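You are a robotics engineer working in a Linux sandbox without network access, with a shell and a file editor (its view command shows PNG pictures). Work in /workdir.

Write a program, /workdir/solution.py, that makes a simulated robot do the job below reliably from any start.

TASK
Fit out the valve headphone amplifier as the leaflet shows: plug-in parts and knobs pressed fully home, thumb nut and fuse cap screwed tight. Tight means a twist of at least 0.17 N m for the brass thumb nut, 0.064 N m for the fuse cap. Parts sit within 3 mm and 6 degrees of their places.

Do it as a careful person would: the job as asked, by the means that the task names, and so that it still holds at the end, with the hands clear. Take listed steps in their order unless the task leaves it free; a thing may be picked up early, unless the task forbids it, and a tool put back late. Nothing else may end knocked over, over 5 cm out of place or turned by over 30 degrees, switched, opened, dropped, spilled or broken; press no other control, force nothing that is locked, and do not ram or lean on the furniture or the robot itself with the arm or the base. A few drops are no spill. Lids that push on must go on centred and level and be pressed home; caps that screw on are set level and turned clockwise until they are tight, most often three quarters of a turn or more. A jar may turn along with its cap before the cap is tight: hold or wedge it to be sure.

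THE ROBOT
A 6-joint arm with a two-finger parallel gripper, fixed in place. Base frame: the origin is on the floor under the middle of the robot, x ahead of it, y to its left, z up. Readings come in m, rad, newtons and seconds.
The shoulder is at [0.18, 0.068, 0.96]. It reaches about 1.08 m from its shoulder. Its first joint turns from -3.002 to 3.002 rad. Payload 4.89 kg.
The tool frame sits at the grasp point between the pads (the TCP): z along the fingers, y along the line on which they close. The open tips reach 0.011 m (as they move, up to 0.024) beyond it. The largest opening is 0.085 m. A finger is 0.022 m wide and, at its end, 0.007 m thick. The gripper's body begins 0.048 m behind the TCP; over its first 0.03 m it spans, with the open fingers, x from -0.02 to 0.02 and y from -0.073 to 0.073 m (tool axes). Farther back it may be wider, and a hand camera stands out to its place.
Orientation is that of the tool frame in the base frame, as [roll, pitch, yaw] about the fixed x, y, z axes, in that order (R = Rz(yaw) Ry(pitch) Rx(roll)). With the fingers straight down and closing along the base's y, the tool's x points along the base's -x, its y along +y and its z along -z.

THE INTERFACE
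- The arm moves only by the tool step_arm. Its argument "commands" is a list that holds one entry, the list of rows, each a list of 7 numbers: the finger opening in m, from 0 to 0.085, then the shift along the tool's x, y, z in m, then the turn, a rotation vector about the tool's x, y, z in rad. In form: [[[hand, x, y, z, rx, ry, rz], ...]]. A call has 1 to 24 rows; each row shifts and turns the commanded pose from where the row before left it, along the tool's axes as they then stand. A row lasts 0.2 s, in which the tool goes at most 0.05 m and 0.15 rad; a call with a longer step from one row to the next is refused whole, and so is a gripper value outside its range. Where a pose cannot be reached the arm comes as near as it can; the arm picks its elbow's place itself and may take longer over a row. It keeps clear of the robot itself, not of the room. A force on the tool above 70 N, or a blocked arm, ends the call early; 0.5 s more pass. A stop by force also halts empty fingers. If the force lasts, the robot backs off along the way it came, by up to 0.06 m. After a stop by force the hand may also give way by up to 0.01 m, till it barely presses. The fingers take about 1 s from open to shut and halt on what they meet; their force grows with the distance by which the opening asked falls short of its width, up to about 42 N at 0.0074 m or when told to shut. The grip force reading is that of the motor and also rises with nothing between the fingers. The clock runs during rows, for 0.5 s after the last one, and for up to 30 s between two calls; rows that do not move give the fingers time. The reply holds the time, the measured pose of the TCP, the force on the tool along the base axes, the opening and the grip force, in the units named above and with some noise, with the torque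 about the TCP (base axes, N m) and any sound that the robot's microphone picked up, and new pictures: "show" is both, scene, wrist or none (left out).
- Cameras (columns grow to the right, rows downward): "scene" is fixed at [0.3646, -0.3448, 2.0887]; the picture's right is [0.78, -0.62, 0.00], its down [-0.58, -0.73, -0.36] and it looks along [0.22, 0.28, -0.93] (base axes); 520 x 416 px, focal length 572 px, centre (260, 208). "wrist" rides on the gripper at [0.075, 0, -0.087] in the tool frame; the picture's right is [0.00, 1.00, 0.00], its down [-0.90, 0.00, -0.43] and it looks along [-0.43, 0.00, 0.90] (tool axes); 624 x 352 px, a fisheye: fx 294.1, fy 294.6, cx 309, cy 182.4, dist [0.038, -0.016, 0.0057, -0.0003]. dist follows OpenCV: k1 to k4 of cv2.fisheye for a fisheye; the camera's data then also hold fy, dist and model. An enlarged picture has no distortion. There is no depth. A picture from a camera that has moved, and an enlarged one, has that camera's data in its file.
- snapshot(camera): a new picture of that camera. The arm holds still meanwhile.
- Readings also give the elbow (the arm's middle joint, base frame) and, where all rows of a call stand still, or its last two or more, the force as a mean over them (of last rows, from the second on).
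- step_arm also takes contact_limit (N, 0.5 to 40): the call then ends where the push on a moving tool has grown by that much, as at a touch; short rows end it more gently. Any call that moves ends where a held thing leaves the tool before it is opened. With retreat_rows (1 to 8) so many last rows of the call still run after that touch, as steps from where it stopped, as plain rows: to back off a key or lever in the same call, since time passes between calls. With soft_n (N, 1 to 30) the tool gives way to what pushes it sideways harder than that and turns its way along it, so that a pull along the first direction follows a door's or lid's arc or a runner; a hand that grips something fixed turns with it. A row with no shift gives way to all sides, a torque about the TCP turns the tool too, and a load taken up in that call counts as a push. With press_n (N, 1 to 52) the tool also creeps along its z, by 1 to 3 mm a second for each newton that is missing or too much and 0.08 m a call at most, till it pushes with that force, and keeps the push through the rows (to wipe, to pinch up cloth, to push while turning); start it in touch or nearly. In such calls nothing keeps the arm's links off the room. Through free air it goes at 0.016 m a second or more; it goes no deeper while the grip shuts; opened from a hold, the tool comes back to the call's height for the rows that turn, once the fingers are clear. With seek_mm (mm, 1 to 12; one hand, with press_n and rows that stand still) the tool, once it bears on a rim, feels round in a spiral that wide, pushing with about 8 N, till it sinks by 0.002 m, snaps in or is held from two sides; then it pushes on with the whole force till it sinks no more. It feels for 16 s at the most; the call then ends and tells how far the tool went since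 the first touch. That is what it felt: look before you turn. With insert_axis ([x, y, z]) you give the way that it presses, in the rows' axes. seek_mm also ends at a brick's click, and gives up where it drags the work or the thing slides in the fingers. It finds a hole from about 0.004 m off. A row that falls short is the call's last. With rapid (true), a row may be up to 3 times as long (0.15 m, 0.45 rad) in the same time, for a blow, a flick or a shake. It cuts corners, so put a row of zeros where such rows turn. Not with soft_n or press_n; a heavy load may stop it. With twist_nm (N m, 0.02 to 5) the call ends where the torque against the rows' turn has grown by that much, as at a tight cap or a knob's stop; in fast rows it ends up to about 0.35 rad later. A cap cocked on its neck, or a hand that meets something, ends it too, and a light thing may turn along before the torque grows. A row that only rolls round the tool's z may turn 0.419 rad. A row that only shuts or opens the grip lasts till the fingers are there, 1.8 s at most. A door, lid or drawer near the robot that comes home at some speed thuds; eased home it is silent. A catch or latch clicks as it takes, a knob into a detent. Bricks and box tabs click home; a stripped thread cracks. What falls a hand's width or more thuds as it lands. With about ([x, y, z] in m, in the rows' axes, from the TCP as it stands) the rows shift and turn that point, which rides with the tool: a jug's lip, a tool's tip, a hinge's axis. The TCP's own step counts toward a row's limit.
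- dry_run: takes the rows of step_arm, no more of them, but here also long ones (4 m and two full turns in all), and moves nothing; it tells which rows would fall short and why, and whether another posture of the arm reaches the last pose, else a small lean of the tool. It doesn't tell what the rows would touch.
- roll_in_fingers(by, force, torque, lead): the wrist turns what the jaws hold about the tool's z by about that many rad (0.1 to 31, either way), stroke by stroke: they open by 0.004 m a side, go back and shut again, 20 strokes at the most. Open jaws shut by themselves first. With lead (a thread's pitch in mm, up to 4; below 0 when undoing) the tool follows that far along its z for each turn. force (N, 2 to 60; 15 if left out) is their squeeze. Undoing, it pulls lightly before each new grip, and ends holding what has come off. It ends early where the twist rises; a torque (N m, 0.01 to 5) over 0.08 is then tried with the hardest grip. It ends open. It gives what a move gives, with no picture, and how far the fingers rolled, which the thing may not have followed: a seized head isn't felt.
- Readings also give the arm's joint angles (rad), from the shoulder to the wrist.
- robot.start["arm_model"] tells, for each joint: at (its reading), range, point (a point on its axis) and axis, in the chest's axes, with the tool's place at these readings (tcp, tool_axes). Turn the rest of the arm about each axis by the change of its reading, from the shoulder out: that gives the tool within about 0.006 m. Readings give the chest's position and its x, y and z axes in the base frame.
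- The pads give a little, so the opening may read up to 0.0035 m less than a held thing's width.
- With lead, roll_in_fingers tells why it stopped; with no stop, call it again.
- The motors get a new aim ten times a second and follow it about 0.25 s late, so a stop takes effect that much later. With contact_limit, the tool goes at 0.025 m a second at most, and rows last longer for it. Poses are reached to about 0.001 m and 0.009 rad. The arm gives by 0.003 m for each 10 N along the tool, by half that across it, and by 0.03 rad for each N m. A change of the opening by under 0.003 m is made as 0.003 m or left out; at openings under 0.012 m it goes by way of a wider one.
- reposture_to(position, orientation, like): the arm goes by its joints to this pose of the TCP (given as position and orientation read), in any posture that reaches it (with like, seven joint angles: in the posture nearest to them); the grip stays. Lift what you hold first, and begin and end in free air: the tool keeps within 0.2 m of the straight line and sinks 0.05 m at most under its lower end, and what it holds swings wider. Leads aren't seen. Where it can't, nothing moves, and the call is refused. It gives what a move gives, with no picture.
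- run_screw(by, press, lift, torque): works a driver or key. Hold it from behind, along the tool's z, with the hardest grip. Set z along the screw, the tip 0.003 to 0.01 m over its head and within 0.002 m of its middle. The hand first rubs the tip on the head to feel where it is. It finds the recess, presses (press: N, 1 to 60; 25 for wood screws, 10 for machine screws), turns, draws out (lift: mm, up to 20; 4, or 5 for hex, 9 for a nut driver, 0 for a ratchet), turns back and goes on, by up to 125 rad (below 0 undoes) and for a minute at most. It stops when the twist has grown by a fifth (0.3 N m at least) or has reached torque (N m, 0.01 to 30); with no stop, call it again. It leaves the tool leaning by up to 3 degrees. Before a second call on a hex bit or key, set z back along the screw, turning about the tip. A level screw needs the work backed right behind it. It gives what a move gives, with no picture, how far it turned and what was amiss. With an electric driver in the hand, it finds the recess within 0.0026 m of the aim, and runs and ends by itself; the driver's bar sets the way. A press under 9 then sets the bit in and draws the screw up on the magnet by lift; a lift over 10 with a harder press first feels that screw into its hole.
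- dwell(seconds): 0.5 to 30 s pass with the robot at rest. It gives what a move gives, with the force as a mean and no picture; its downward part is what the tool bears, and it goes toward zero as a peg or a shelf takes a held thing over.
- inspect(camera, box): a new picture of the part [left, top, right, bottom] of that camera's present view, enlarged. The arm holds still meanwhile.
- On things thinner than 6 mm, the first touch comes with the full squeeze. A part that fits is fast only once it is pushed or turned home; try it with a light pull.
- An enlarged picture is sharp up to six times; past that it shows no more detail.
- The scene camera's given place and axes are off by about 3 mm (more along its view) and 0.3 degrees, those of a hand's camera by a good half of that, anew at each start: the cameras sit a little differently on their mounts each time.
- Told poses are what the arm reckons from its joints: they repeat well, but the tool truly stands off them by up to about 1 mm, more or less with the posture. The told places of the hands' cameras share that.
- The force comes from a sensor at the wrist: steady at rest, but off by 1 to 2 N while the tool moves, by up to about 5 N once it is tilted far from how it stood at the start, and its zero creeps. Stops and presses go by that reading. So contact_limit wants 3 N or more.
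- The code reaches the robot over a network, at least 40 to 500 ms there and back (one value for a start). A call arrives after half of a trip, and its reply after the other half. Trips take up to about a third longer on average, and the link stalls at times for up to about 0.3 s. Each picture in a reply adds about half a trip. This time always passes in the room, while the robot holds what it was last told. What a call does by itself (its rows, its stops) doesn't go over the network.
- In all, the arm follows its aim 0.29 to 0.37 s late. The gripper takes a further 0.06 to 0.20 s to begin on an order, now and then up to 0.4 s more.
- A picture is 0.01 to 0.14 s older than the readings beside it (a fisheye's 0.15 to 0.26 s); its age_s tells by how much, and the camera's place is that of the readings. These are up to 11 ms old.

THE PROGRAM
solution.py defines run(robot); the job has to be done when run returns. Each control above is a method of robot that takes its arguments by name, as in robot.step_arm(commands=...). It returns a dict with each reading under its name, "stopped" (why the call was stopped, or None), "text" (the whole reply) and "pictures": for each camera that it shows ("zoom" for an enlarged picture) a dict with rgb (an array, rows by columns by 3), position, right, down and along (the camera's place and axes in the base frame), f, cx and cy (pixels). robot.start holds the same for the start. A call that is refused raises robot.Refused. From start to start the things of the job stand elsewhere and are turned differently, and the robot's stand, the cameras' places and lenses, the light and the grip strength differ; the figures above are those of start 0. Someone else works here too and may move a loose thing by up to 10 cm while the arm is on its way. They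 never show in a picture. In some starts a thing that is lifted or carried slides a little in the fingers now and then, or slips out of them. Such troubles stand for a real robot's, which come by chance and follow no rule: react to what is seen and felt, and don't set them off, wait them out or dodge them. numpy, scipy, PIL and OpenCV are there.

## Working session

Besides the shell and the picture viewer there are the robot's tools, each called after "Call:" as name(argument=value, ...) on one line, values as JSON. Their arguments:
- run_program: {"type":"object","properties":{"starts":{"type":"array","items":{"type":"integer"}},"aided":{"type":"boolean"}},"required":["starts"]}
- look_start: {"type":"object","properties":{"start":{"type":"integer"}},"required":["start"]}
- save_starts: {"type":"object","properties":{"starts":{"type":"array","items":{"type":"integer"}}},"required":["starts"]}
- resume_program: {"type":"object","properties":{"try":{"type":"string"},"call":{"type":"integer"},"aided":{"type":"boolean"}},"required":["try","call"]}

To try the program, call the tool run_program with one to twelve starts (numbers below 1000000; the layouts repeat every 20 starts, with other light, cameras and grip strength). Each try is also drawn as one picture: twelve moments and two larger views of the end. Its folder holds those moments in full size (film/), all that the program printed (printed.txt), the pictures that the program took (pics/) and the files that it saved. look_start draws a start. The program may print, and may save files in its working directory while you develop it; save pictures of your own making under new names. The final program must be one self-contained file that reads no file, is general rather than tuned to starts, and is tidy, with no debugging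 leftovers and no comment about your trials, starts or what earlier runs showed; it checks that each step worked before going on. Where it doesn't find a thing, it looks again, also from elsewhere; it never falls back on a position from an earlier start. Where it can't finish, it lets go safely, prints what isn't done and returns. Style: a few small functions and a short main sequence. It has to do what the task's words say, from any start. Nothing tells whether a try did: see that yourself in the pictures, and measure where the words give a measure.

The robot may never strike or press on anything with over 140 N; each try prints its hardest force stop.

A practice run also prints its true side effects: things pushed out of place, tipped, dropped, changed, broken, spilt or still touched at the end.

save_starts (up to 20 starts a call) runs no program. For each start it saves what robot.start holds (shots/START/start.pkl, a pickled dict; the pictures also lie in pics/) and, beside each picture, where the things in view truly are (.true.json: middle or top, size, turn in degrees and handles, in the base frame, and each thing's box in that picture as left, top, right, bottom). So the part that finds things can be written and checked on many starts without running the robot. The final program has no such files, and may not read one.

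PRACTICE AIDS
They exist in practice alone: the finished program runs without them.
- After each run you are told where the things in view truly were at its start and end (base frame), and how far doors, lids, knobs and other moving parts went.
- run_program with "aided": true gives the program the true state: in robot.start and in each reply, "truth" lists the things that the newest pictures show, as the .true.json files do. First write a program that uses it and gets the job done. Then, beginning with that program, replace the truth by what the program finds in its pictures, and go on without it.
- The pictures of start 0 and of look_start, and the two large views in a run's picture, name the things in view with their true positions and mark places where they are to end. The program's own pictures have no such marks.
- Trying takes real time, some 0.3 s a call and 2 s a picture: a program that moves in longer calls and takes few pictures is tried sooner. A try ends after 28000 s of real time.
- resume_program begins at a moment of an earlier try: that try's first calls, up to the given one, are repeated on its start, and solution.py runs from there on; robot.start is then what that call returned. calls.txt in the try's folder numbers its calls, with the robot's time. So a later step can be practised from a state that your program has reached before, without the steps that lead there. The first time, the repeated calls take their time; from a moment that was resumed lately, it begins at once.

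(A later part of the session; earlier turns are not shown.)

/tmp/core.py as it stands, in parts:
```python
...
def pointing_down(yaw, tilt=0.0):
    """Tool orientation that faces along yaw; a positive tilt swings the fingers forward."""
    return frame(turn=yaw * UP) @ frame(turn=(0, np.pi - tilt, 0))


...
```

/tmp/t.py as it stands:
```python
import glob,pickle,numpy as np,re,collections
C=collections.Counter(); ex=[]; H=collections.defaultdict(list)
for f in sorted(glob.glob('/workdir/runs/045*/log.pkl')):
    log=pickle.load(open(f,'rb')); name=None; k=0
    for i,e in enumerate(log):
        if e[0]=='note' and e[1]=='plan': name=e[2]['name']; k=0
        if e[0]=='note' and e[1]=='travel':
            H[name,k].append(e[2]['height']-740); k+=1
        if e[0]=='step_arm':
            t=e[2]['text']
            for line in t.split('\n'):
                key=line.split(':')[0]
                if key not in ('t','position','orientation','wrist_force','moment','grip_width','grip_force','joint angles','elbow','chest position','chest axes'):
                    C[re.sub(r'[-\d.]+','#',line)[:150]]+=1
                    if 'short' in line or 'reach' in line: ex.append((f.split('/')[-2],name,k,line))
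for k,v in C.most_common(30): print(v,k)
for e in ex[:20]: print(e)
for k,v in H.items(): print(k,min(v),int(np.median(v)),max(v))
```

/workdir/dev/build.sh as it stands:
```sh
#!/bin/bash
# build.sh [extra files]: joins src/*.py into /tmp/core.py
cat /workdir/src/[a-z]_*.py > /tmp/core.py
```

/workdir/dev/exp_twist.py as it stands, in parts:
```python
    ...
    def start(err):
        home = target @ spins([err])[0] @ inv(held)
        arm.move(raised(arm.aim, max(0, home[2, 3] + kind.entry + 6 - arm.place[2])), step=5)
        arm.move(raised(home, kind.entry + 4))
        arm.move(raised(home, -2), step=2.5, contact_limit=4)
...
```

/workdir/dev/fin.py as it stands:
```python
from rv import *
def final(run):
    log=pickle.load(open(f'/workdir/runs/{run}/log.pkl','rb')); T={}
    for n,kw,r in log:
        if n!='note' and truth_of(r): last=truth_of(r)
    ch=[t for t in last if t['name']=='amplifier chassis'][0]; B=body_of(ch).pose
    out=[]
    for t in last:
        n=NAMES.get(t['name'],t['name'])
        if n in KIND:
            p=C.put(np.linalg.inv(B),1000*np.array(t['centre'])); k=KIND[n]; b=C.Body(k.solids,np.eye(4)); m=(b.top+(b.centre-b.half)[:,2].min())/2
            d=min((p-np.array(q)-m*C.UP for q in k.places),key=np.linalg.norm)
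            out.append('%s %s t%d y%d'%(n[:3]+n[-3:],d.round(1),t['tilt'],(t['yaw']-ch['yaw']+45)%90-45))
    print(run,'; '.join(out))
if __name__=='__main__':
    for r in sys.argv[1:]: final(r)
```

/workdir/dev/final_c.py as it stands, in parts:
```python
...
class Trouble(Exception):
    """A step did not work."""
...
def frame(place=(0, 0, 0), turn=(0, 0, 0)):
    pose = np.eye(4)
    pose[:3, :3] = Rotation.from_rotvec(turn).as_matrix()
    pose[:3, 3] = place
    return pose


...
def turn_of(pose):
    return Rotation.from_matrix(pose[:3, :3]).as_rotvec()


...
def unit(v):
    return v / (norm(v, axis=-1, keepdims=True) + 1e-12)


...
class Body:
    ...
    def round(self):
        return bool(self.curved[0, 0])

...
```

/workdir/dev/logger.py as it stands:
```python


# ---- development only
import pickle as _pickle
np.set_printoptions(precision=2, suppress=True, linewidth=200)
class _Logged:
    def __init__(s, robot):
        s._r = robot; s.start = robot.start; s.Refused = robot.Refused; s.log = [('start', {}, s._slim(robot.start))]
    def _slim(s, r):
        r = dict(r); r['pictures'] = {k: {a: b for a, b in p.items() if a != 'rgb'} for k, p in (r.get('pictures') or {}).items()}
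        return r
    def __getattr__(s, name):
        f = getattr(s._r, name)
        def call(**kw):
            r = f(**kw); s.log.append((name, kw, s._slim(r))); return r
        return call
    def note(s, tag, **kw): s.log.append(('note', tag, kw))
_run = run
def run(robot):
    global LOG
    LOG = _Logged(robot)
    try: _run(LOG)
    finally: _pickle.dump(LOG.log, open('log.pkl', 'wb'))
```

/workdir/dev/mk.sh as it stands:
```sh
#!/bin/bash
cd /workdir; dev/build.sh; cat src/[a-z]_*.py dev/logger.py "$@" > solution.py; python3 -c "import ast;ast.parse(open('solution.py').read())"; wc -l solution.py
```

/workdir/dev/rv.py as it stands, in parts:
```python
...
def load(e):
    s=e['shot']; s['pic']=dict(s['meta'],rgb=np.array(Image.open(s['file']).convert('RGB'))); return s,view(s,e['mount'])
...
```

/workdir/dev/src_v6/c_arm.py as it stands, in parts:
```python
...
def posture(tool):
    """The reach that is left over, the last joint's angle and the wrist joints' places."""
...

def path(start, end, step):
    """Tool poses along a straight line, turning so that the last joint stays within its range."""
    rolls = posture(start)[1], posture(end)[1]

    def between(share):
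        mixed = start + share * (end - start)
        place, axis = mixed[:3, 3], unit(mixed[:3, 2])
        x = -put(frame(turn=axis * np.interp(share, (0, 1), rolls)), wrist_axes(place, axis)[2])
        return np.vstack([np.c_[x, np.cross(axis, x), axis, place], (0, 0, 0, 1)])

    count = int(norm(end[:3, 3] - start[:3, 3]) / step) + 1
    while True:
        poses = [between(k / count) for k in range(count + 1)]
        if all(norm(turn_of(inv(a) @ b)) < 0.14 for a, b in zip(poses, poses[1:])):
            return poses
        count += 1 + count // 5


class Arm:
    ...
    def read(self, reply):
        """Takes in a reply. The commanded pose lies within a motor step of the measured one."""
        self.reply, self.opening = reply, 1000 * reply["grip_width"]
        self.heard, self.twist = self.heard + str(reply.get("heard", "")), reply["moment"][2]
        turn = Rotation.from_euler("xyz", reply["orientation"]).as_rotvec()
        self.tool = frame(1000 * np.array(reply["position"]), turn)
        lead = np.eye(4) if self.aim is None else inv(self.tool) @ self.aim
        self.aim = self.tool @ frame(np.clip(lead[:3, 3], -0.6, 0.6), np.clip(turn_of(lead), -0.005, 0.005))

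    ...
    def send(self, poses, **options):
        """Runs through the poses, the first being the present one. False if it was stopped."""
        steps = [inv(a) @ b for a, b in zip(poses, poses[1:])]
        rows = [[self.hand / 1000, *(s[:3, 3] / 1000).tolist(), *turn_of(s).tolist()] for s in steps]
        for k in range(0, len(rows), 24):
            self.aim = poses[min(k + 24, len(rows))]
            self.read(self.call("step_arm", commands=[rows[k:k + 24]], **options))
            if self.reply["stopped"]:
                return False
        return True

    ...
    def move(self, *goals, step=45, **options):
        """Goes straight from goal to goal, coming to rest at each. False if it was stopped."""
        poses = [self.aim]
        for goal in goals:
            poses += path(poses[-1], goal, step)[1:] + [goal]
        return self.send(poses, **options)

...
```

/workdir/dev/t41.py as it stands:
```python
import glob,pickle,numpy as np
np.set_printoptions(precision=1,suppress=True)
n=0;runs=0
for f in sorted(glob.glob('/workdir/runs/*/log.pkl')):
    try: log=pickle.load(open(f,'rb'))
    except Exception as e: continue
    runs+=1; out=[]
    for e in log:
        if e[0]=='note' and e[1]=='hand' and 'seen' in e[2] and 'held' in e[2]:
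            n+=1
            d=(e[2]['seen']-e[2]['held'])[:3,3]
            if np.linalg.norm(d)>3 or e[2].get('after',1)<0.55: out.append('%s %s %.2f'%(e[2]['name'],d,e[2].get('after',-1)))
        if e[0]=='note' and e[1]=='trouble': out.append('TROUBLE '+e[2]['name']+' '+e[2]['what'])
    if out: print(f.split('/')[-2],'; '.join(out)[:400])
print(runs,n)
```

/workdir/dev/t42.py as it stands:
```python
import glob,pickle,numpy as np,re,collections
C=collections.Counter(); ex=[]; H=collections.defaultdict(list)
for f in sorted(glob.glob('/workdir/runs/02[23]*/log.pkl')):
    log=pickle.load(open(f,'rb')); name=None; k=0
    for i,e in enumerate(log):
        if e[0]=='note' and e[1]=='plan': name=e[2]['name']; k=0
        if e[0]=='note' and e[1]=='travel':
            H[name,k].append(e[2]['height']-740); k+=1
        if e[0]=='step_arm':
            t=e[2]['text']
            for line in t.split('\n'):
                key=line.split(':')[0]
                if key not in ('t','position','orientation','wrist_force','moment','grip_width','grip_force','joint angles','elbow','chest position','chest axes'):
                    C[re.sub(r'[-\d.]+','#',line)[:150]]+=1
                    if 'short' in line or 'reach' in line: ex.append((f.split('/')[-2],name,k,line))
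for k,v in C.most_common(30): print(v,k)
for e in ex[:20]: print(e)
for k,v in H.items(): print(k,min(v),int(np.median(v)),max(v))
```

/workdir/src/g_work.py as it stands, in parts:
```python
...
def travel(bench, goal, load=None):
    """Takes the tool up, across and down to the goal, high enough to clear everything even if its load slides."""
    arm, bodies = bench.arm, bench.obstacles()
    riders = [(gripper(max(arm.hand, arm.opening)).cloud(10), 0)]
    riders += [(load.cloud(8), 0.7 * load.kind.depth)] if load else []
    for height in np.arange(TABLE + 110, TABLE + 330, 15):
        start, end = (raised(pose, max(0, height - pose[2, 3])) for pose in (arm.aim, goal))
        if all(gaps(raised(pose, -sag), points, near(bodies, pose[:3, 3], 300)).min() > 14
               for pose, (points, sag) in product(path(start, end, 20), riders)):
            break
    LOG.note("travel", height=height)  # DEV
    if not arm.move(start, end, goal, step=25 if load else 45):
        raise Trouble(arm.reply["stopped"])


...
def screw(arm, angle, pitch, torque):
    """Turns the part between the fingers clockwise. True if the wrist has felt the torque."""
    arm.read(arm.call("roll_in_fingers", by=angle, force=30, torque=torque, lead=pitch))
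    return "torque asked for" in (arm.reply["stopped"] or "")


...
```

```bash
cd /workdir; python3 - <<'E'
import pickle,numpy as np
log=[e for e in pickle.load(open('runs/045_start233/log.pkl','rb')) if e[0]=='step_arm']
i=[i for i,e in enumerate(log) if 'out of reach' in e[2]['text']][0]
print(log[i][2].keys(), log[i][2]['stopped'])
for e in log[i:i+5]: print(len(e[1]['commands'][0]),e[2]['t'],e[2]['position'],e[2]['wrist_force'],e[2]['stopped'])
import glob
n=0
for f in sorted(glob.glob('runs/*/log.pkl')):
    try: L=pickle.load(open(f,'rb'))
    except: continue
    name=None
    for e in L:
        if e[0]=='note' and e[1]=='plan': name=e[2]['name']
        if e[0]=='step_arm':
            for line in e[2]['text'].split('\n'):
                if 'out of reach' in line or 'short by' in line: print(f.split('/')[1],name,len(e[1]['commands'][0]),line[:170],e[2]['stopped'])
E
```

```text
dict_keys(['stopped', 'text', 't', 'position', 'orientation', 'wrist_force', 'moment', 'grip_width', 'grip_force', 'joint angles', 'elbow', 'out of reach, approached as far as the arm can', "joints allow a turn about the tool's z of", 'chest position', 'chest axes', 'truth', 'pictures']) None
24 862.5 [0.5549, 0.8196, 0.9462] [-1.1, -0.5, -1.8] None
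3 863.8 [0.555, 0.8197, 0.9292] [-0.7, -0.5, -0.7] None
12 867.0 [0.66, 0.4346, 0.9495] [-0.4, -0.1, -1.8] None
6 870.3 [0.6573, 0.433, 0.9383] [-0.4, -0.4, -1.0] None
24 875.8 [0.6576, 0.4331, 0.8786] [0.0, -0.2, -1.0] None
015_start55 capacitor 2 out of reach, approached as far as the arm can: row 1 (row 1: joint 3 at its end (1 is at the shoulder); short by 0.007 m and 0.07 rad) None
015_start55 capacitor 12 out of reach, approached as far as the arm can: row 11 (row 11: joint 3 at its end (1 is at the shoulder); short by 0.009 m and 0.07 rad) None
015_start55 capacitor 2 out of reach, approached as far as the arm can: row 1 (row 1: joint 3 at its end (1 is at the shoulder); short by 0.007 m and 0.07 rad) None
015_start55 capacitor 12 out of reach, approached as far as the arm can: row 11 (row 11: joint 3 at its end (1 is at the shoulder); short by 0.009 m and 0.07 rad) None
015_start55 capacitor 24 out of reach, approached as far as the arm can: row 21 (row 21: joint 3 at its end (1 is at the shoulder); short by 0.009 m and 0.035 rad) None
015_start55 capacitor 2 out of reach, approached as far as the arm can: row 1 (row 1: joint 3 at its end (1 is at the shoulder); short by 0.011 m and 0.052 rad) None
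015_start55 capacitor 12 out of reach, approached as far as the arm can: row 7 (row 7: joint 3 at its end (1 is at the shoulder); short by 0.016 m and 0.14 rad) None
015_start76 transformer cover 22 out of reach, approached as far as the arm can: row 21 (row 21: joint 3 at its end (1 is at the shoulder); short by 0.017 m and 0.122 rad) None
015_start76 small valve 24 out of reach, approached as far as the arm can: row 17 (row 17: joint 3 at its end (1 is at the shoulder); short by 0.01 m and 0.052 rad) None
015_start76 small valve 12 out of reach, approached as far as the arm can: row 6 (row 6: joint 3 at its end (1 is at the shoulder); short by 0.018 m and 0.14 rad) None
015_start76 small valve 3 out of reach, approached as far as the arm can: row 1 (row 1: joint 3 at its end (1 is at the shoulder); short by 0.005 m and 0.07 rad) None
015_start76 small valve 24 out of reach, approached as far as the arm can: row 17 (row 17: joint 3 at its end (1 is at the shoulder); short by 0.014 m and 0.087 rad) None
015_start76 small valve 12 out of reach, approached as far as the arm can: row 5 (row 5: joint 3 at its end (1 is at the shoulder); short by 0.008 m and 0.052 rad) None
016_start113 valve screen 24 out of reach, approached as far as the arm can: row 6 (row 6: joint 3 at its end (1 is at the shoulder); short by 0.013 m and 0.0 rad) None
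019_start132 None 24 out of reach, approached as far as the arm can: row 20 (row 20: joint 3 at its end (1 is at the shoulder); short by 0.004 m and 0.052 rad) None
019_start132 None 3 out of reach, approached as far as the arm can: row 2 (row 2: joint 3 at its end (1 is at the shoulder); short by 0.007 m and 0.122 rad) None
019_start132 None 12 out of reach, approached as far as the arm can: row 7 (row 7: joint 3 at its end (1 is at the shoulder); short by 0.006 m and 0.035 rad) None
019_start132 transformer cover 24 out of reach, approached as far as the arm can: row 21 (row 21: joint 3 at its end (1 is at the shoulder); short by 0.007 m and 0.122 rad) None
019_start132 transformer cover 3 out of reach, approached as far as the arm can: row 2 (row 2: joint 3 at its end (1 is at the shoulder); short by 0.007 m and 0.122 rad) None
019_start132 transformer cover 12 out of reach, approached as far as the arm can: row 7 (row 7: joint 3 at its end (1 is at the shoulder); short by 0.006 m and 0.035 rad) None
019_start132 transformer cover 8 out of reach, approached as far as the arm can: row 3 (row 3: joint 3 at its end (1 is at the shoulder); short by 0.007 m and 0.052 rad) None
019_start132 transformer cover 12 out of reach, approached as far as the arm can: row 6 (row 6: joint 3 at its end (1 is at the shoulder); short by 0.004 m and 0.017 rad) None
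019_start132 transformer cover 22 out of reach, approached as far as the arm can: row 20 (row 20: joint 3 at its end (1 is at the shoulder); short by 0.022 m and 0.122 rad) None
019_start132 transformer cover 12 out of reach, approached as far as the arm can: row 9 (row 9: joint 3 at its end (1 is at the shoulder); short by 0.011 m and 0.087 rad) None
019_start132 transformer cover 12 out of reach, approached as far as the arm can: row 11 (row 11: joint 3 at its end (1 is at the shoulder); short by 0.013 m and 0.105 rad) None
020_start143 transformer cover 24 out of reach, approached as far as the arm can: row 16 (row 16: joint 3 at its end (1 is at the shoulder); short by 0.012 m and 0.105 rad) None
020_start143 transformer cover 8 out of reach, approached as far as the arm can: row 1 (row 1: joint 3 at its end (1 is at the shoulder); short by 0.01 m and 0.087 rad) None
020_start143 transformer cover 12 out of reach, approached as far as the arm can: row 3 (row 3: joint 3 at its end (1 is at the shoulder); short by 0.009 m and 0.052 rad) None
020_start143 transformer cover 12 out of reach, approached as far as the arm can: row 11 (row 11: joint 3 at its end (1 is at the shoulder); short by 0.006 m and 0.035 rad) None
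020_start143 transformer cover 3 out of reach, approached as far as the arm can: row 1 (row 1: joint 3 at its end (1 is at the shoulder); short by 0.041 m and 0.0 rad) None
020_start143 transformer cover 3 out of reach, approached as far as the arm can: row 1 (row 1: joint 3 at its end (1 is at the shoulder); short by 0.008 m and 0.122 rad) None
020_start143 transformer cover 12 out of reach, approached as far as the arm can: row 9 (row 9: joint 3 at its end (1 is at the shoulder); short by 0.008 m and 0.07 rad) None
020_start143 transformer cover 15 out of reach, approached as far as the arm can: row 12 (row 12: joint 3 at its end (1 is at the shoulder); short by 0.01 m and 0.035 rad) None
020_start143 transformer cover 3 out of reach, approached as far as the arm can: row 1 (row 1: joint 3 at its end (1 is at the shoulder); short by 0.03 m and 0.0 rad) None
020_start143 transformer cover 24 out of reach, approached as far as the arm can: row 15 (row 15: joint 3 at its end (1 is at the shoulder); short by 0.01 m and 0.087 rad) None
020_start143 transformer cover 8 out of reach, approached as far as the arm can: row 1 (row 1: joint 3 at its end (1 is at the shoulder); short by 0.008 m and 0.052 rad) None
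020_start143 transformer cover 12 out of reach, approached as far as the arm can: row 3 (row 3: joint 3 at its end (1 is at the shoulder); short by 0.008 m and 0.052 rad) None
020_start143 transformer cover 24 out of reach, approached as far as the arm can: row 23 (row 23: joint 3 at its end (1 is at the shoulder); short by 0.009 m and 0.105 rad) None
020_start143 transformer cover 2 out of reach, approached as far as the arm can: row 1 (row 1: joint 3 at its end (1 is at the shoulder); short by 0.009 m and 0.105 rad) None
020_start143 transformer cover 12 out of reach, approached as far as the arm can: row 8 (row 8: joint 3 at its end (1 is at the shoulder); short by 0.012 m and 0.105 rad) None
020_start143 transformer cover 18 out of reach, approached as far as the arm can: row 13 (row 13: joint 3 at its end (1 is at the shoulder); short by 0.044 m and 0.122 rad) None
020_start143 transformer cover 12 out of reach, approached as far as the arm can: row 5 (row 5: joint 3 at its end (1 is at the shoulder); short by 0.008 m and 0.052 rad) None
020_start143 capacitor 12 out of reach, approached as far as the arm can: row 11 (row 11: joint 3 at its end (1 is at the shoulder); short by 0.009 m and 0.07 rad) None
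020_start143 capacitor 24 out of reach, approached as far as the arm can: row 23 (row 23: joint 3 at its end (1 is at the shoulder); short by 0.008 m and 0.122 rad) None
020_start143 capacitor 3 out of reach, approached as far as the arm can: row 2 (row 2: joint 3 at its end (1 is at the shoulder); short by 0.008 m and 0.122 rad) None
020_start143 capacitor 12 out of reach, approached as far as the arm can: row 8 (row 8: joint 3 at its end (1 is at the shoulder); short by 0.006 m and 0.035 rad) None
020_start143 capacitor 24 out of reach, approached as far as the arm can: row 23 (row 23: joint 3 at its end (1 is at the shoulder); short by 0.007 m and 0.122 rad) None
020_start143 capacitor 3 out of reach, approached as far as the arm can: row 2 (row 2: joint 3 at its end (1 is at the shoulder); short by 0.008 m and 0.122 rad) None
020_start143 capacitor 12 out of reach, approached as far as the arm can: row 8 (row 8: joint 3 at its end (1 is at the shoulder); short by 0.007 m and 0.052 rad) None
021_start150 transformer cover 24 out of reach, approached as far as the arm can: row 13 (row 13: joint 3 at its end (1 is at the shoulder); short by 0.007 m and 0.07 rad) None
021_start150 transformer cover 3 out of reach, approached as far as the arm can: row 1 (row 1: joint 3 at its end (1 is at the shoulder); short by 0.006 m and 0.052 rad) None
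021_start150 transformer cover 12 out of reach, approached as far as the arm can: row 3 (row 3: joint 3 at its end (1 is at the shoulder); short by 0.015 m and 0.122 rad) None
021_start150 transformer cover 24 out of reach, approached as far as the arm can: row 4 (row 4: joint 3 at its end (1 is at the shoulder); short by 0.009 m and 0.122 rad) None
021_start150 transformer cover 8 out of reach, approached as far as the arm can: row 2 (row 2: joint 3 at its end (1 is at the shoulder); short by 0.005 m and 0.052 rad) None
021_start150 transformer cover 12 out of reach, approached as far as the arm can: row 4 (row 4: joint 3 at its end (1 is at the shoulder); short by 0.014 m and 0.105 rad) None
021_start150 transformer cover 22 out of reach, approached as far as the arm can: row 21 (row 21: joint 3 at its end (1 is at the shoulder); short by 0.023 m and 0.052 rad) None
021_start150 transformer cover 12 out of reach, approached as far as the arm can: row 9 (row 9: joint 3 at its end (1 is at the shoulder); short by 0.006 m and 0.035 rad) None
021_start150 transformer cover 24 out of reach, approached as far as the arm can: row 14 (row 14: joint 3 at its end (1 is at the shoulder); short by 0.01 m and 0.052 rad) None
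021_start150 transformer cover 12 out of reach, approached as far as the arm can: row 3 (row 3: joint 3 at its end (1 is at the shoulder); short by 0.014 m and 0.105 rad) None
021_start150 transformer cover 24 out of reach, approached as far as the arm can: row 11 (row 11: joint 3 at its end (1 is at the shoulder); short by 0.008 m and 0.122 rad) None
021_start150 transformer cover 12 out of reach, approached as far as the arm can: row 3 (row 3: joint 3 at its end (1 is at the shoulder); short by 0.008 m and 0.052 rad) None
021_start152 transformer cover 22 out of reach, approached as far as the arm can: row 11 (row 11: joint 3 at its end (1 is at the shoulder); short by 0.012 m and 0.07 rad) None
021_start152 transformer cover 12 out of reach, approached as far as the arm can: row 5 (row 5: joint 3 at its end (1 is at the shoulder); short by 0.016 m and 0.122 rad) None
021_start152 transformer cover 15 out of reach, approached as far as the arm can: row 9 (row 9: joint 3 at its end (1 is at the shoulder); short by 0.011 m and 0.07 rad) None
021_start152 transformer cover 12 out of reach, approached as far as the arm can: row 8 (row 8: joint 3 at its end (1 is at the shoulder); short by 0.013 m and 0.105 rad) None
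021_start152 transformer cover 21 out of reach, approached as far as the arm can: row 19 (row 19: joint 3 at its end (1 is at the shoulder); short by 0.008 m and 0.052 rad) None
021_start152 transformer cover 12 out of reach, approached as far as the arm can: row 10 (row 10: joint 3 at its end (1 is at the shoulder); short by 0.009 m and 0.07 rad) None
021_start152 transformer cover 24 out of reach, approached as far as the arm can: row 9 (row 9: joint 3 at its end (1 is at the shoulder); short by 0.012 m and 0.07 rad) None
021_start152 transformer cover 12 out of reach, approached as far as the arm can: row 2 (row 2: joint 3 at its end (1 is at the shoulder); short by 0.011 m and 0.07 rad) None
021_start152 transformer cover 2 out of reach, approached as far as the arm can: row 1 (row 1: joint 3 at its end (1 is at the shoulder); short by 0.02 m and 0.0 rad) None
021_start152 transformer cover 24 out of reach, approached as far as the arm can: row 12 (row 12: joint 3 at its end (1 is at the shoulder); short by 0.018 m and 0.105 rad) None
021_start152 transformer cover 12 out of reach, approached as far as the arm can: row 5 (row 5: joint 3 at its end (1 is at the shoulder); short by 0.01 m and 0.07 rad) None
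021_start152 transformer cover 15 out of reach, approached as far as the arm can: row 13 (row 13: joint 3 at its end (1 is at the shoulder); short by 0.009 m and 0.052 rad) None
021_start152 transformer cover 12 out of reach, approached as far as the arm can: row 10 (row 10: joint 3 at its end (1 is at the shoulder); short by 0.015 m and 0.122 rad) None
021_start152 transformer cover 22 out of reach, approached as far as the arm can: row 19 (row 19: joint 3 at its end (1 is at the shoulder); short by 0.018 m and 0.07 rad) None
021_start152 transformer cover 12 out of reach, approached as far as the arm can: row 7 (row 7: joint 3 at its end (1 is at the shoulder); short by 0.013 m and 0.105 rad) None
021_start152 transformer cover 24 out of reach, approached as far as the arm can: row 13 (row 13: joint 3 at its end (1 is at the shoulder); short by 0.018 m and 0.105 rad) None
021_start152 transformer cover 12 out of reach, approached as far as the arm can: row 5 (row 5: joint 3 at its end (1 is at the shoulder); short by 0.016 m and 0.122 rad) None
021_start152 transformer cover 17 out of reach, approached as far as the arm can: row 11 (row 11: joint 3 at its end (1 is at the shoulder); short by 0.01 m and 0.052 rad) None
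021_start152 transformer cover 12 out of reach, approached as far as the arm can: row 8 (row 8: joint 3 at its end (1 is at the shoulder); short by 0.015 m and 0.122 rad) None
021_start152 transformer cover 18 out of reach, approached as far as the arm can: row 16 (row 16: joint 3 at its end (1 is at the shoulder); short by 0.01 m and 0.07 rad) None
021_start152 transformer cover 12 out of reach, approached as far as the arm can: row 10 (row 10: joint 3 at its end (1 is at the shoulder); short by 0.009 m and 0.07 rad) None
021_start152 transformer cover 24 out of reach, approached as far as the arm can: row 3 (row 3: joint 3 at its end (1 is at the shoulder); short by 0.017 m and 0.105 rad) None
021_start152 transformer cover 12 out of reach, approached as far as the arm can: row 2 (row 2: joint 3 at its end (1 is at the shoulder); short by 0.013 m and 0.087 rad) None
021_start152 transformer cover 24 out of reach, approached as far as the arm can: row 24 (row 24: joint 3 at its end (1 is at the shoulder); short by 0.011 m and 0.07 rad) None
021_start152 transformer cover 2 out of reach, approached as far as the arm can: row 1 (row 1: joint 3 at its end (1 is at the shoulder); short by 0.016 m and 0.122 rad) None
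021_start152 transformer cover 12 out of reach, approached as far as the arm can: row 8 (row 8: joint 3 at its end (1 is at the shoulder); short by 0.009 m and 0.07 rad) None
021_start152 transformer cover 22 out of reach, approached as far as the arm can: row 21 (row 21: joint 3 at its end (1 is at the shoulder); short by 0.02 m and 0.087 rad) None
021_start152 transformer cover 12 out of reach, approached as far as the arm can: row 10 (row 10: joint 3 at its end (1 is at the shoulder); short by 0.016 m and 0.14 rad) None
021_start152 transformer cover 24 out of reach, approached as far as the arm can: row 22 (row 22: joint 3 at its end (1 is at the shoulder); short by 0.009 m and 0.105 rad) None
021_start152 transformer cover 2 out of reach, approached as far as the arm can: row 1 (row 1: joint 3 at its end (1 is at the shoulder); short by 0.008 m and 0.105 rad) None
021_start152 transformer cover 12 out of reach, approached as far as the arm can: row 7 (row 7: joint 3 at its end (1 is at the shoulder); short by 0.011 m and 0.087 rad) None
021_start152 transformer cover 24 out of reach, approached as far as the arm can: row 13 (row 13: joint 3 at its end (1 is at the shoulder); short by 0.019 m and 0.105 rad) None
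021_start152 transformer cover 12 out of reach, approached as far as the arm can: row 5 (row 5: joint 3 at its end (1 is at the shoulder); short by 0.018 m and 0.14 rad) None
021_start152 transformer cover 15 out of reach, approached as far as the arm can: row 9 (row 9: joint 3 at its end (1 is at the shoulder); short by 0.023 m and 0.14 rad) None
021_start152 transformer cover 12 out of reach, approached as far as the arm can: row 8 (row 8: joint 3 at its end (1 is at the shoulder); short by 0.016 m and 0.14 rad) None
021_start152 transformer cover 21 out of reach, approached as far as the arm can: row 19 (row 19: joint 3 at its end (1 is at the shoulder); short by 0.016 m and 0.122 rad) None
021_start152 transformer cover 12 out of reach, approached as far as the arm can: row 10 (row 10: joint 3 at its end (1 is at the shoulder); short by 0.011 m and 0.087 rad) None
021_start154 transformer cover 12 out of reach, approached as far as the arm can: row 7 (row 7: the arm would meet the robot's body; short by 0.007 m and 0.07 rad) None
021_start154 transformer cover 24 out of reach, approached as far as the arm can: row 16 (row 16: joint 3 at its end (1 is at the shoulder); short by 0.013 m and 0.105 rad) None
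021_start154 transformer cover 12 out of reach, approached as far as the arm can: row 4 (row 4: joint 3 at its end (1 is at the shoulder); short by 0.006 m and 0.035 rad) None
021_start154 transformer cover 12 out of reach, approached as far as the arm can: row 6 (row 6: the arm would meet the robot's body; short by 0.004 m and 0.035 rad) None
021_start156 transformer cover 24 out of reach, approached as far as the arm can: row 12 (row 12: joint 3 at its end (1 is at the shoulder); short by 0.005 m and 0.035 rad) None
021_start156 transformer cover 12 out of reach, approached as far as the arm can: row 2 (row 2: joint 3 at its end (1 is at the shoulder); short by 0.01 m and 0.07 rad) None
021_start156 transformer cover 24 out of reach, approached as far as the arm can: row 15 (row 15: joint 3 at its end (1 is at the shoulder); short by 0.009 m and 0.087 rad) None
021_start156 transformer cover 12 out of reach, approached as far as the arm can: row 5 (row 5: joint 3 at its end (1 is at the shoulder); short by 0.005 m and 0.035 rad) None
021_start156 transformer cover 24 out of reach, approached as far as the arm can: row 15 (row 15: joint 3 at its end (1 is at the shoulder); short by 0.021 m and 0.07 rad) None
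021_start156 transformer cover 12 out of reach, approached as far as the arm can: row 3 (row 3: joint 3 at its end (1 is at the shoulder); short by 0.014 m and 0.105 rad) None
021_start156 transformer cover 24 out of reach, approached as far as the arm can: row 17 (row 17: joint 3 at its end (1 is at the shoulder); short by 0.025 m and 0.105 rad) None
021_start156 transformer cover 12 out of reach, approached as far as the arm can: row 2 (row 2: joint 3 at its end (1 is at the shoulder); short by 0.013 m and 0.087 rad) None
021_start156 transformer cover 24 out of reach, approached as far as the arm can: row 10 (row 10: joint 3 at its end (1 is at the shoulder); short by 0.012 m and 0.087 rad) None
021_start156 transformer cover 15 out of reach, approached as far as the arm can: row 4 (row 4: joint 3 at its end (1 is at the shoulder); short by 0.014 m and 0.087 rad) None
045_start173 valve screen 24 out of reach, approached as far as the arm can: row 6 (row 6: joint 3 at its end (1 is at the shoulder); short by 0.023 m and 0.0 rad) None
045_start233 valve screen 24 out of reach, approached as far as the arm can: row 6 (row 6: joint 3 at its end (1 is at the shoulder); short by 0.023 m and 0.0 rad) None
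```

```bash
cd /workdir; python3 - <<'E'
import glob,pickle,numpy as np
S=[pickle.load(open(f,'rb')) for f in glob.glob('shots/*/start.pkl')]
print(len(S),{tuple(np.round(s['chest position'],3)+0) for s in S},all('text' in s and 'stopped' in s for s in S),any('out of reach' in s['text'] for s in S))
p='src/c_arm.py'
s=open(p).read()
s=s.replace('''def path(start, end, step):
    """Tool poses along a straight line, turning so that the last joint stays within its range."""
''','''def within_reach(tool):
    """The tool pose, drawn in toward the robot if the arm is too short for it."""
    for _ in range(4):
        tool = frame(min(0, posture(tool)[0] - 2) * unit(tool[:3, 3] * (1, 1, 0))) @ tool
    return tool


def path(start, end, step):
    """Tool poses along a line as straight as the reach allows, turning so that the last joint stays in its range."""
''')
s=s.replace('''        return np.vstack([np.c_[x, np.cross(axis, x), axis, place], (0, 0, 0, 1)])
''','''        return within_reach(np.vstack([np.c_[x, np.cross(axis, x), axis, place], (0, 0, 0, 1)]))
''')
s=s.replace('''        if all(norm(turn_of(inv(a) @ b)) < 0.14 for a, b in zip(poses, poses[1:])):
''','''        if all(norm(turn_of(s)) < 0.14 and norm(s[:3, 3]) < step for s in steps_between(poses)):
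''')
s=s.replace('''def within_reach(tool):''','''def steps_between(poses):
    return [inv(a) @ b for a, b in zip(poses, poses[1:])]


def within_reach(tool):''')
s=s.replace('''        self.reply, self.opening = reply, 1000 * reply["grip_width"]
''','''        self.halt = reply["stopped"] or ("it is out of reach" if "out of reach" in reply["text"] else "")
        self.opening = 1000 * reply["grip_width"]
''')
s=s.replace('''        steps = [inv(a) @ b for a, b in zip(poses, poses[1:])]
        rows = [[self.hand / 1000, *(s[:3, 3] / 1000).tolist(), *turn_of(s).tolist()] for s in steps]
''','''        rows = [[self.hand / 1000, *(s[:3, 3] / 1000).tolist(), *turn_of(s).tolist()] for s in steps_between(poses)]
''')
s=s.replace('''            if self.reply["stopped"]:
''','''            if self.halt:
''')
s=s.replace('''            poses += path(poses[-1], goal, step)[1:] + [goal]
''','''            way = path(poses[-1], goal, step)
            poses += way[1:] + way[-1:]
''')
open(p,'w').write(s)
p='src/g_work.py'
s=open(p).read()
s=s.replace('Trouble(arm.reply["stopped"])','Trouble(arm.halt)').replace('in (arm.reply["stopped"] or "")','in arm.halt')
open(p,'w').write(s)
E
grep -n '\.reply' src/*.py; dev/final.sh; cp solution.py dev/final_d.py; diff dev/final_c.py dev/final_d.py
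```

```text
20 {(np.float64(0.0), np.float64(0.0), np.float64(0.96))} True False
1185 solution.py
455a456,466
> def steps_between(poses):
>     return [inv(a) @ b for a, b in zip(poses, poses[1:])]
> 
> 
> def within_reach(tool):
>     """The tool pose, drawn in toward the robot if the arm is too short for it."""
>     for _ in range(4):
>         tool = frame(min(0, posture(tool)[0] - 2) * unit(tool[:3, 3] * (1, 1, 0))) @ tool
>     return tool
> 
> 
457c468
<     """Tool poses along a straight line, turning so that the last joint stays within its range."""
---
>     """Tool poses along a line as straight as the reach allows, turning so that the last joint stays in its range."""
464c475
<         return np.vstack([np.c_[x, np.cross(axis, x), axis, place], (0, 0, 0, 1)])
---
>         return within_reach(np.vstack([np.c_[x, np.cross(axis, x), axis, place], (0, 0, 0, 1)]))
469c480
<         if all(norm(turn_of(inv(a) @ b)) < 0.14 for a, b in zip(poses, poses[1:])):
---
>         if all(norm(turn_of(s)) < 0.14 and norm(s[:3, 3]) < step for s in steps_between(poses)):
490c501,502
<         self.reply, self.opening = reply, 1000 * reply["grip_width"]
---
>         self.halt = reply["stopped"] or ("it is out of reach" if "out of reach" in reply["text"] else "")
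>         self.opening = 1000 * reply["grip_width"]
503,504c515
<         steps = [inv(a) @ b for a, b in zip(poses, poses[1:])]
<         rows = [[self.hand / 1000, *(s[:3, 3] / 1000).tolist(), *turn_of(s).tolist()] for s in steps]
---
>         rows = [[self.hand / 1000, *(s[:3, 3] / 1000).tolist(), *turn_of(s).tolist()] for s in steps_between(poses)]
508c519
<             if self.reply["stopped"]:
---
>             if self.halt:
525c536,537
<             poses += path(poses[-1], goal, step)[1:] + [goal]
---
>             way = path(poses[-1], goal, step)
>             poses += way[1:] + way[-1:]
929c941
<         raise Trouble(arm.reply["stopped"])
---
>         raise Trouble(arm.halt)
975c987
<         raise Trouble(arm.reply["stopped"])
---
>         raise Trouble(arm.halt)
1090c1102
<     return "torque asked for" in (arm.reply["stopped"] or "")
---
>     return "torque asked for" in arm.halt
```

```bash
cd /workdir; cat > dev/t45.py <<'E'
import pickle,numpy as np,sys,glob,time,importlib.util
def load(p):
    spec=importlib.util.spec_from_file_location('S',p); S=importlib.util.module_from_spec(spec); spec.loader.exec_module(S); return S
S=load('/workdir/dev/final_d.py')
rng=np.random.default_rng(0); worst=0; lo=9; n=0; t=time.time(); big=0; most=0
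def rnd(far):
    a=rng.uniform(-1.3,1.3); r=rng.uniform(450,far)
    T=S.pointing_down(a+rng.uniform(-2.5,2.5),rng.choice([0,0,0.2,0.6,1.1])); T[:3,3]=r*np.cos(a),r*np.sin(a),rng.uniform(760,1250); return T
for k in range(400):
    a,b=S.within_reach(rnd(1000)),rnd(1100)
    P=S.path(a,b,45); most=max(most,len(P))
    lo=min(lo,min(S.posture(p)[0] for p in P))
    big=max(big,max(np.linalg.norm(s[:3,3]) for s in S.steps_between([a]+P[1:])))
    if S.posture(b)[0]>2: worst=max(worst,np.abs(P[-1]-b).max()); n+=1
print('end error',worst,n,'least spare',lo,'longest row',big,'most rows',most,'s/path',(time.time()-t)/400)
out=[]
for f in sorted(glob.glob('/workdir/runs/0[24]*/log.pkl')):
    log=pickle.load(open(f,'rb')); pl=None
    for e in log:
        if e[0]=='note' and e[1]=='plan' and e[2]['grasp'] is not None: pl=e[2]; out.append((S.posture(pl['target']@pl['grasp'])[0],'put',pl['name'],f.split('/')[-2]))
        if e[0]=='note' and e[1]=='fitted' and pl: out.append((S.posture(e[2]['pose']@pl['grasp'])[0],'pick',pl['name'],f.split('/')[-2]))
print(len(out))
for o in sorted(out)[:6]: print('%.1f'%o[0],*o[1:])
E
python3 dev/t45.py
```

```text
end error 3.355982158836923e-12 300 least spare 1.5820829519860808 longest row 44.93572511029043 most rows 533 s/path 0.034875163435935976
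1125
19.3 pick valve screen 045_start233
19.5 pick valve screen 022_start173
19.9 pick valve screen 045_start173
23.7 pick fuse cap 022_start170
31.1 pick valve screen 022_start176
31.2 pick valve screen 045_start176
```

```bash
cd /workdir; dev/mk.sh
```

```text
1224 solution.py
```

Call:
run_program(starts=[173,176,170,167,171], aided=true)

```text
start 173: the program ran to its end; ended at 1068 s after 365 calls; force stops 0; side effects: none; picture: runs/046_start173/film.png
truly, at the start (base frame, m): amplifier chassis middle [0.585, 0.508, 0.797], turned -41.0 degrees; valve screen middle [0.37, 0.424, 0.778], turned 89.0 degrees; valve screen middle [0.558, 0.824, 0.778], turned -44.0 degrees; transformer cover middle [0.28, 0.528, 0.766], turned 10.0 degrees; fuse middle [0.357, 0.555, 0.778], turned -45.0 degrees; large valve middle [0.481, 0.679, 0.815], turned -45.0 degrees; small valve middle [0.438, 0.636, 0.796], turned -45.0 degrees; capacitor middle [0.409, 0.603, 0.786], turned -14.0 degrees; control knob middle [0.506, 0.334, 0.749], turned 42.0 degrees; large valve middle [0.785, 0.375, 0.815], turned -45.0 degrees; small valve middle [0.742, 0.332, 0.796], turned -45.0 degrees; capacitor middle [0.701, 0.291, 0.791], turned -45.0 degrees; control knob middle [0.681, 0.341, 0.749], turned 125.0 degrees; brass thumb nut middle [0.394, 0.481, 0.747], turned 86.0 degrees; fuse cap middle [0.393, 0.349, 0.752], turned -59.0 degrees; jack adapter middle [0.661, 0.251, 0.77], turned -45.0 degrees
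truly, at the end (base frame, m): amplifier chassis middle [0.585, 0.508, 0.797], turned -41.0 degrees; valve screen middle [0.498, 0.573, 0.828], turned 48.0 degrees; valve screen middle [0.66, 0.431, 0.828], turned -116.0 degrees; transformer cover middle [0.618, 0.545, 0.816], turned 49.0 degrees; large valve middle [0.547, 0.616, 0.846], turned -41.0 degrees; small valve middle [0.499, 0.573, 0.828], turned -131.0 degrees; capacitor middle [0.623, 0.472, 0.822], turned -41.0 degrees; control knob middle [0.497, 0.502, 0.803], turned 61.0 degrees; large valve middle [0.697, 0.483, 0.846], turned -41.0 degrees; small valve middle [0.661, 0.431, 0.828], turned -131.0 degrees; capacitor middle [0.545, 0.541, 0.822], turned -41.0 degrees; control knob middle [0.591, 0.421, 0.803], turned -171.0 degrees; brass thumb nut middle [0.618, 0.546, 0.85], turned 37.0 degrees; fuse cap middle [0.576, 0.498, 0.816], turned -82.0 degrees; jack adapter middle [0.543, 0.46, 0.818], turned -27.0 degrees; amplifier leaflet middle [0.783, 0.627, 0.873], turned -45.0 degrees
large valve: stopped in row 4: the held thing left the tool; the commanded pose is now the measured one

start 176: the program ran to its end; ended at 989 s after 317 calls; force stops 0; side effects: none; picture: runs/046_start176/film.png
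truly, at the start (base frame, m): amplifier chassis middle [0.366, 0.672, 0.797], turned -49.0 degrees; valve screen middle [0.224, 0.967, 0.778], turned 131.0 degrees; valve screen middle [0.323, 0.506, 0.778], turned -175.0 degrees; transformer cover middle [0.084, 0.836, 0.766], turned -171.0 degrees; large valve middle [0.269, 0.891, 0.815], turned -45.0 degrees; small valve middle [0.226, 0.849, 0.796], turned -45.0 degrees; capacitor middle [0.185, 0.808, 0.791], turned -45.0 degrees; control knob middle [0.097, 0.693, 0.749], turned -50.0 degrees; large valve middle [0.573, 0.587, 0.815], turned -45.0 degrees; small valve middle [0.53, 0.544, 0.796], turned -45.0 degrees; capacitor middle [0.489, 0.503, 0.791], turned -45.0 degrees; control knob middle [0.17, 0.598, 0.749], turned -31.0 degrees; brass thumb nut middle [0.262, 0.528, 0.747], turned -58.0 degrees; fuse cap middle [0.534, 0.451, 0.752], turned 82.0 degrees; jack adapter middle [0.449, 0.463, 0.77], turned -45.0 degrees; peg tier middle [-0.046, 0.88, 0.756], turned -45.0 degrees
truly, at the end (base frame, m): amplifier chassis middle [0.366, 0.672, 0.797], turned -49.0 degrees; valve screen middle [0.43, 0.584, 0.828], turned 127.0 degrees; valve screen middle [0.29, 0.749, 0.828], turned -120.0 degrees; transformer cover middle [0.405, 0.704, 0.816], turned 131.0 degrees; large valve middle [0.473, 0.631, 0.846], turned -49.0 degrees; small valve middle [0.43, 0.584, 0.828], turned -49.0 degrees; capacitor middle [0.399, 0.631, 0.822], turned -49.0 degrees; control knob middle [0.279, 0.678, 0.803], turned -54.0 degrees; large valve middle [0.343, 0.783, 0.846], turned -49.0 degrees; small valve middle [0.29, 0.748, 0.828], turned 41.0 degrees; capacitor middle [0.331, 0.71, 0.822], turned -49.0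 degrees; control knob middle [0.359, 0.584, 0.803], turned -51.0 degrees; brass thumb nut middle [0.404, 0.704, 0.85], turned -43.0 degrees; fuse cap middle [0.356, 0.662, 0.816], turned 170.0 degrees; jack adapter middle [0.318, 0.63, 0.818], turned -19.0 degrees; amplifier leaflet middle [0.526, 0.844, 0.873], turned -44.0 degrees

start 170: the program ran to its end; ended at 986 s after 315 calls; force stops 0; side effects: none; picture: runs/046_start170/film.png
truly, at the start (base frame, m): amplifier chassis middle [0.4, -0.614, 0.797], turned -140.0 degrees; valve screen middle [0.271, -0.429, 0.778], turned -128.0 degrees; valve screen middle [0.221, -0.575, 0.778], turned -47.0 degrees; transformer cover middle [0.422, -0.284, 0.766], turned 163.0 degrees; large valve middle [0.573, -0.516, 0.815], turned -135.0 degrees; small valve middle [0.53, -0.474, 0.796], turned -135.0 degrees; capacitor middle [0.489, -0.433, 0.791], turned -135.0 degrees; control knob middle [0.28, -0.501, 0.749], turned 85.0 degrees; large valve middle [0.269, -0.82, 0.815], turned -135.0 degrees; small valve middle [0.226, -0.778, 0.796], turned -135.0 degrees; capacitor middle [0.185, -0.737, 0.791], turned -135.0 degrees; control knob middle [0.181, -0.655, 0.749], turned -124.0 degrees; brass thumb nut middle [0.221, -0.465, 0.747], turned 102.0 degrees; fuse cap middle [0.202, -0.891, 0.752], turned -36.0 degrees; jack adapter middle [0.145, -0.697, 0.77], turned -135.0 degrees
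truly, at the end (base frame, m): amplifier chassis middle [0.4, -0.614, 0.797], turned -140.0 degrees; valve screen middle [0.477, -0.539, 0.828], turned -162.0 degrees; valve screen middle [0.313, -0.678, 0.828], turned -67.0 degrees; transformer cover middle [0.432, -0.652, 0.816], turned 130.0 degrees; large valve middle [0.512, -0.592, 0.846], turned -140.0 degrees; small valve middle [0.478, -0.538, 0.828], turned 130.0 degrees; capacitor middle [0.359, -0.647, 0.822], turned -140.0 degrees; control knob middle [0.408, -0.527, 0.803], turned 110.0 degrees; large valve middle [0.36, -0.721, 0.846], turned -140.0 degrees; small valve middle [0.313, -0.678, 0.828], turned 130.0 degrees; capacitor middle [0.439, -0.579, 0.822], turned -140.0 degrees; control knob middle [0.313, -0.607, 0.803], turned -71.0 degrees; brass thumb nut middle [0.433, -0.652, 0.85], turned 147.0 degrees; fuse cap middle [0.391, -0.604, 0.816], turned 82.0 degrees; jack adapter middle [0.359, -0.566, 0.818], turned -110.0 degrees; amplifier leaflet middle [0.541, -0.792, 0.873], turned -133.0 degrees

start 167: the program ran to its end; ended at 993 s after 320 calls; force stops 0; side effects: none; picture: runs/046_start167/film.png
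truly, at the start (base frame, m): amplifier chassis middle [0.473, -0.697, 0.797], turned 40.0 degrees; valve screen middle [0.283, -0.53, 0.778], turned -154.0 degrees; valve screen middle [0.434, -0.42, 0.778], turned 140.0 degrees; transformer cover middle [0.322, -0.614, 0.766], turned 64.0 degrees; large valve middle [0.643, -0.587, 0.815], turned -135.0 degrees; small valve middle [0.601, -0.544, 0.796], turned -135.0 degrees; capacitor middle [0.56, -0.503, 0.791], turned -135.0 degrees; control knob middle [0.393, -0.564, 0.749], turned 34.0 degrees; large valve middle [0.339, -0.891, 0.815], turned -135.0 degrees; small valve middle [0.297, -0.849, 0.796], turned -135.0 degrees; capacitor middle [0.256, -0.808, 0.791], turned -135.0 degrees; control knob middle [0.275, -0.703, 0.749], turned 125.0 degrees; brass thumb nut middle [0.582, -0.391, 0.747], turned 10.0 degrees; fuse cap middle [0.18, -0.71, 0.752], turned -45.0 degrees; jack adapter middle [0.216, -0.767, 0.77], turned -135.0 degrees; fir tree middle [0.12, -0.834, 0.772], turned -135.0 degrees
truly, at the end (base frame, m): amplifier chassis middle [0.473, -0.697, 0.797], turned 40.0 degrees; valve screen middle [0.561, -0.634, 0.828], turned 171.0 degrees; valve screen middle [0.394, -0.771, 0.828], turned 90.0 degrees; transformer cover middle [0.44, -0.658, 0.816], turned 40.0 degrees; large valve middle [0.361, -0.718, 0.846], turned -140.0 degrees; small valve middle [0.395, -0.772, 0.828], turned 130.0 degrees; capacitor middle [0.434, -0.732, 0.822], turned -140.0 degrees; control knob middle [0.465, -0.784, 0.803], turned 43.0 degrees; large valve middle [0.515, -0.59, 0.846], turned -140.0 degrees; small valve middle [0.561, -0.634, 0.828], turned -50.0 degrees; capacitor middle [0.514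, -0.665, 0.822], turned -140.0 degrees; control knob middle [0.56, -0.705, 0.803], turned 45.0 degrees; brass thumb nut middle [0.441, -0.658, 0.85], turned 11.0 degrees; fuse cap middle [0.482, -0.707, 0.816], turned -18.0 degrees; jack adapter middle [0.514, -0.746, 0.818], turned -111.0 degrees; amplifier leaflet middle [0.611, -0.858, 0.873], turned -135.0 degrees

start 171: the program ran to its end; ended at 1020 s after 330 calls; force stops 0; side effects: none; picture: runs/046_start171/film.png
truly, at the start (base frame, m): amplifier chassis middle [0.516, -0.565, 0.797], turned -127.0 degrees; valve screen middle [0.351, -0.526, 0.778], turned 121.0 degrees; valve screen middle [0.275, -0.479, 0.778], turned 71.0 degrees; transformer cover middle [0.758, -0.347, 0.766], turned -55.0 degrees; fuse middle [0.59, -0.322, 0.778], turned -135.0 degrees; large valve middle [0.714, -0.445, 0.815], turned -135.0 degrees; small valve middle [0.672, -0.403, 0.796], turned -135.0 degrees; capacitor middle [0.615, -0.357, 0.786], turned 158.0 degrees; control knob middle [0.687, -0.481, 0.749], turned 138.0 degrees; large valve middle [0.41, -0.75, 0.815], turned -135.0 degrees; small valve middle [0.368, -0.707, 0.796], turned -135.0 degrees; capacitor middle [0.327, -0.666, 0.791], turned -135.0 degrees; control knob middle [0.304, -0.57, 0.749], turned 174.0 degrees; brass thumb nut middle [0.489, -0.392, 0.747], turned 52.0 degrees; fuse cap middle [0.371, -0.781, 0.752], turned 56.0 degrees; jack adapter middle [0.286, -0.626, 0.77], turned -135.0 degrees
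truly, at the end (base frame, m): amplifier chassis middle [0.517, -0.565, 0.797], turned -127.0 degrees; valve screen middle [0.575, -0.473, 0.828], turned 99.0 degrees; valve screen middle [0.446, -0.647, 0.828], turned 50.0 degrees; transformer cover middle [0.557, -0.594, 0.816], turned -126.0 degrees; large valve middle [0.62, -0.518, 0.846], turned -127.0 degrees; small valve middle [0.575, -0.474, 0.828], turned 143.0 degrees; capacitor middle [0.484, -0.606, 0.822], turned -127.0 degrees; control knob middle [0.43, -0.578, 0.803], turned -124.0 degrees; large valve middle [0.501, -0.678, 0.846], turned -127.0 degrees; small valve middle [0.446, -0.647, 0.828], turned 143.0 degrees; capacitor middle [0.546, -0.522, 0.822], turned -127.0 degrees; control knob middle [0.504, -0.478, 0.803], turned -103.0 degrees; brass thumb nut middle [0.557, -0.595, 0.85], turned 35.0 degrees; fuse cap middle [0.505, -0.557, 0.816], turned 140.0 degrees; jack adapter middle [0.465, -0.527, 0.818], turned -111.0 degrees; amplifier leaflet middle [0.646, -0.754, 0.873], turned -134.0 degrees
```

```bash
cd /workdir; cp dev/final_d.py solution.py; R=$(ls -t runs | head -5); cd dev; python3 fin.py $R | python3 -c "
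import sys,re
for l in sys.stdin:
    v=[[float(x) for x in m.split()] for m in re.findall(r'\[([^\]]*)\]',l)]
    print(l.split()[0],len(v),'parts; max xy %.1f, max z %.1f, max tilt'%(max((a*a+b*b)**.5 for a,b,c in v),max(abs(c) for a,b,c in v)),max(map(int,re.findall(r' t(\d+)',l))))
"; cd ..; python3 dev/t41.py | grep -E '^046'; sed 's/02\[23\]/046/' dev/t42.py > /tmp/t.py; python3 /tmp/t.py | head -8
```

```text
046_start173 15 parts; max xy 1.7, max z 0.3, max tilt 1
046_start171 15 parts; max xy 1.1, max z 0.3, max tilt 1
046_start170 14 parts; max xy 1.4, max z 0.3, max tilt 1
046_start167 14 parts; max xy 2.1, max z 0.3, max tilt 1
046_start176 14 parts; max xy 1.6, max z 0.3, max tilt 1
046_start173 valve screen [ 1.5 -0.   6.3] 0.91; TROUBLE large valve stopped in row 4: the held thing left the tool; the commanded pose is now the measured one; large valve [ 0.  -0.  10.7] 0.80
046_start176 large valve [ 0.  -0.   3.4] 0.73
1220 joints allow a turn about the tool's z of: [#, #]
570 mean force: [#, #, #]
77 stopped in row #: the force on the tool changed by as much as was asked; the commanded pose now lies on the row's line, as far along as the tool got
45 heard: snap
1 stopped in row #: the held thing left the tool; the commanded pose is now the measured one
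('transformer cover', 0) 110.0 110 110.0
('transformer cover', 1) 200.0 200 215.0
('thumb nut', 0) 110.0 110 110.0
```

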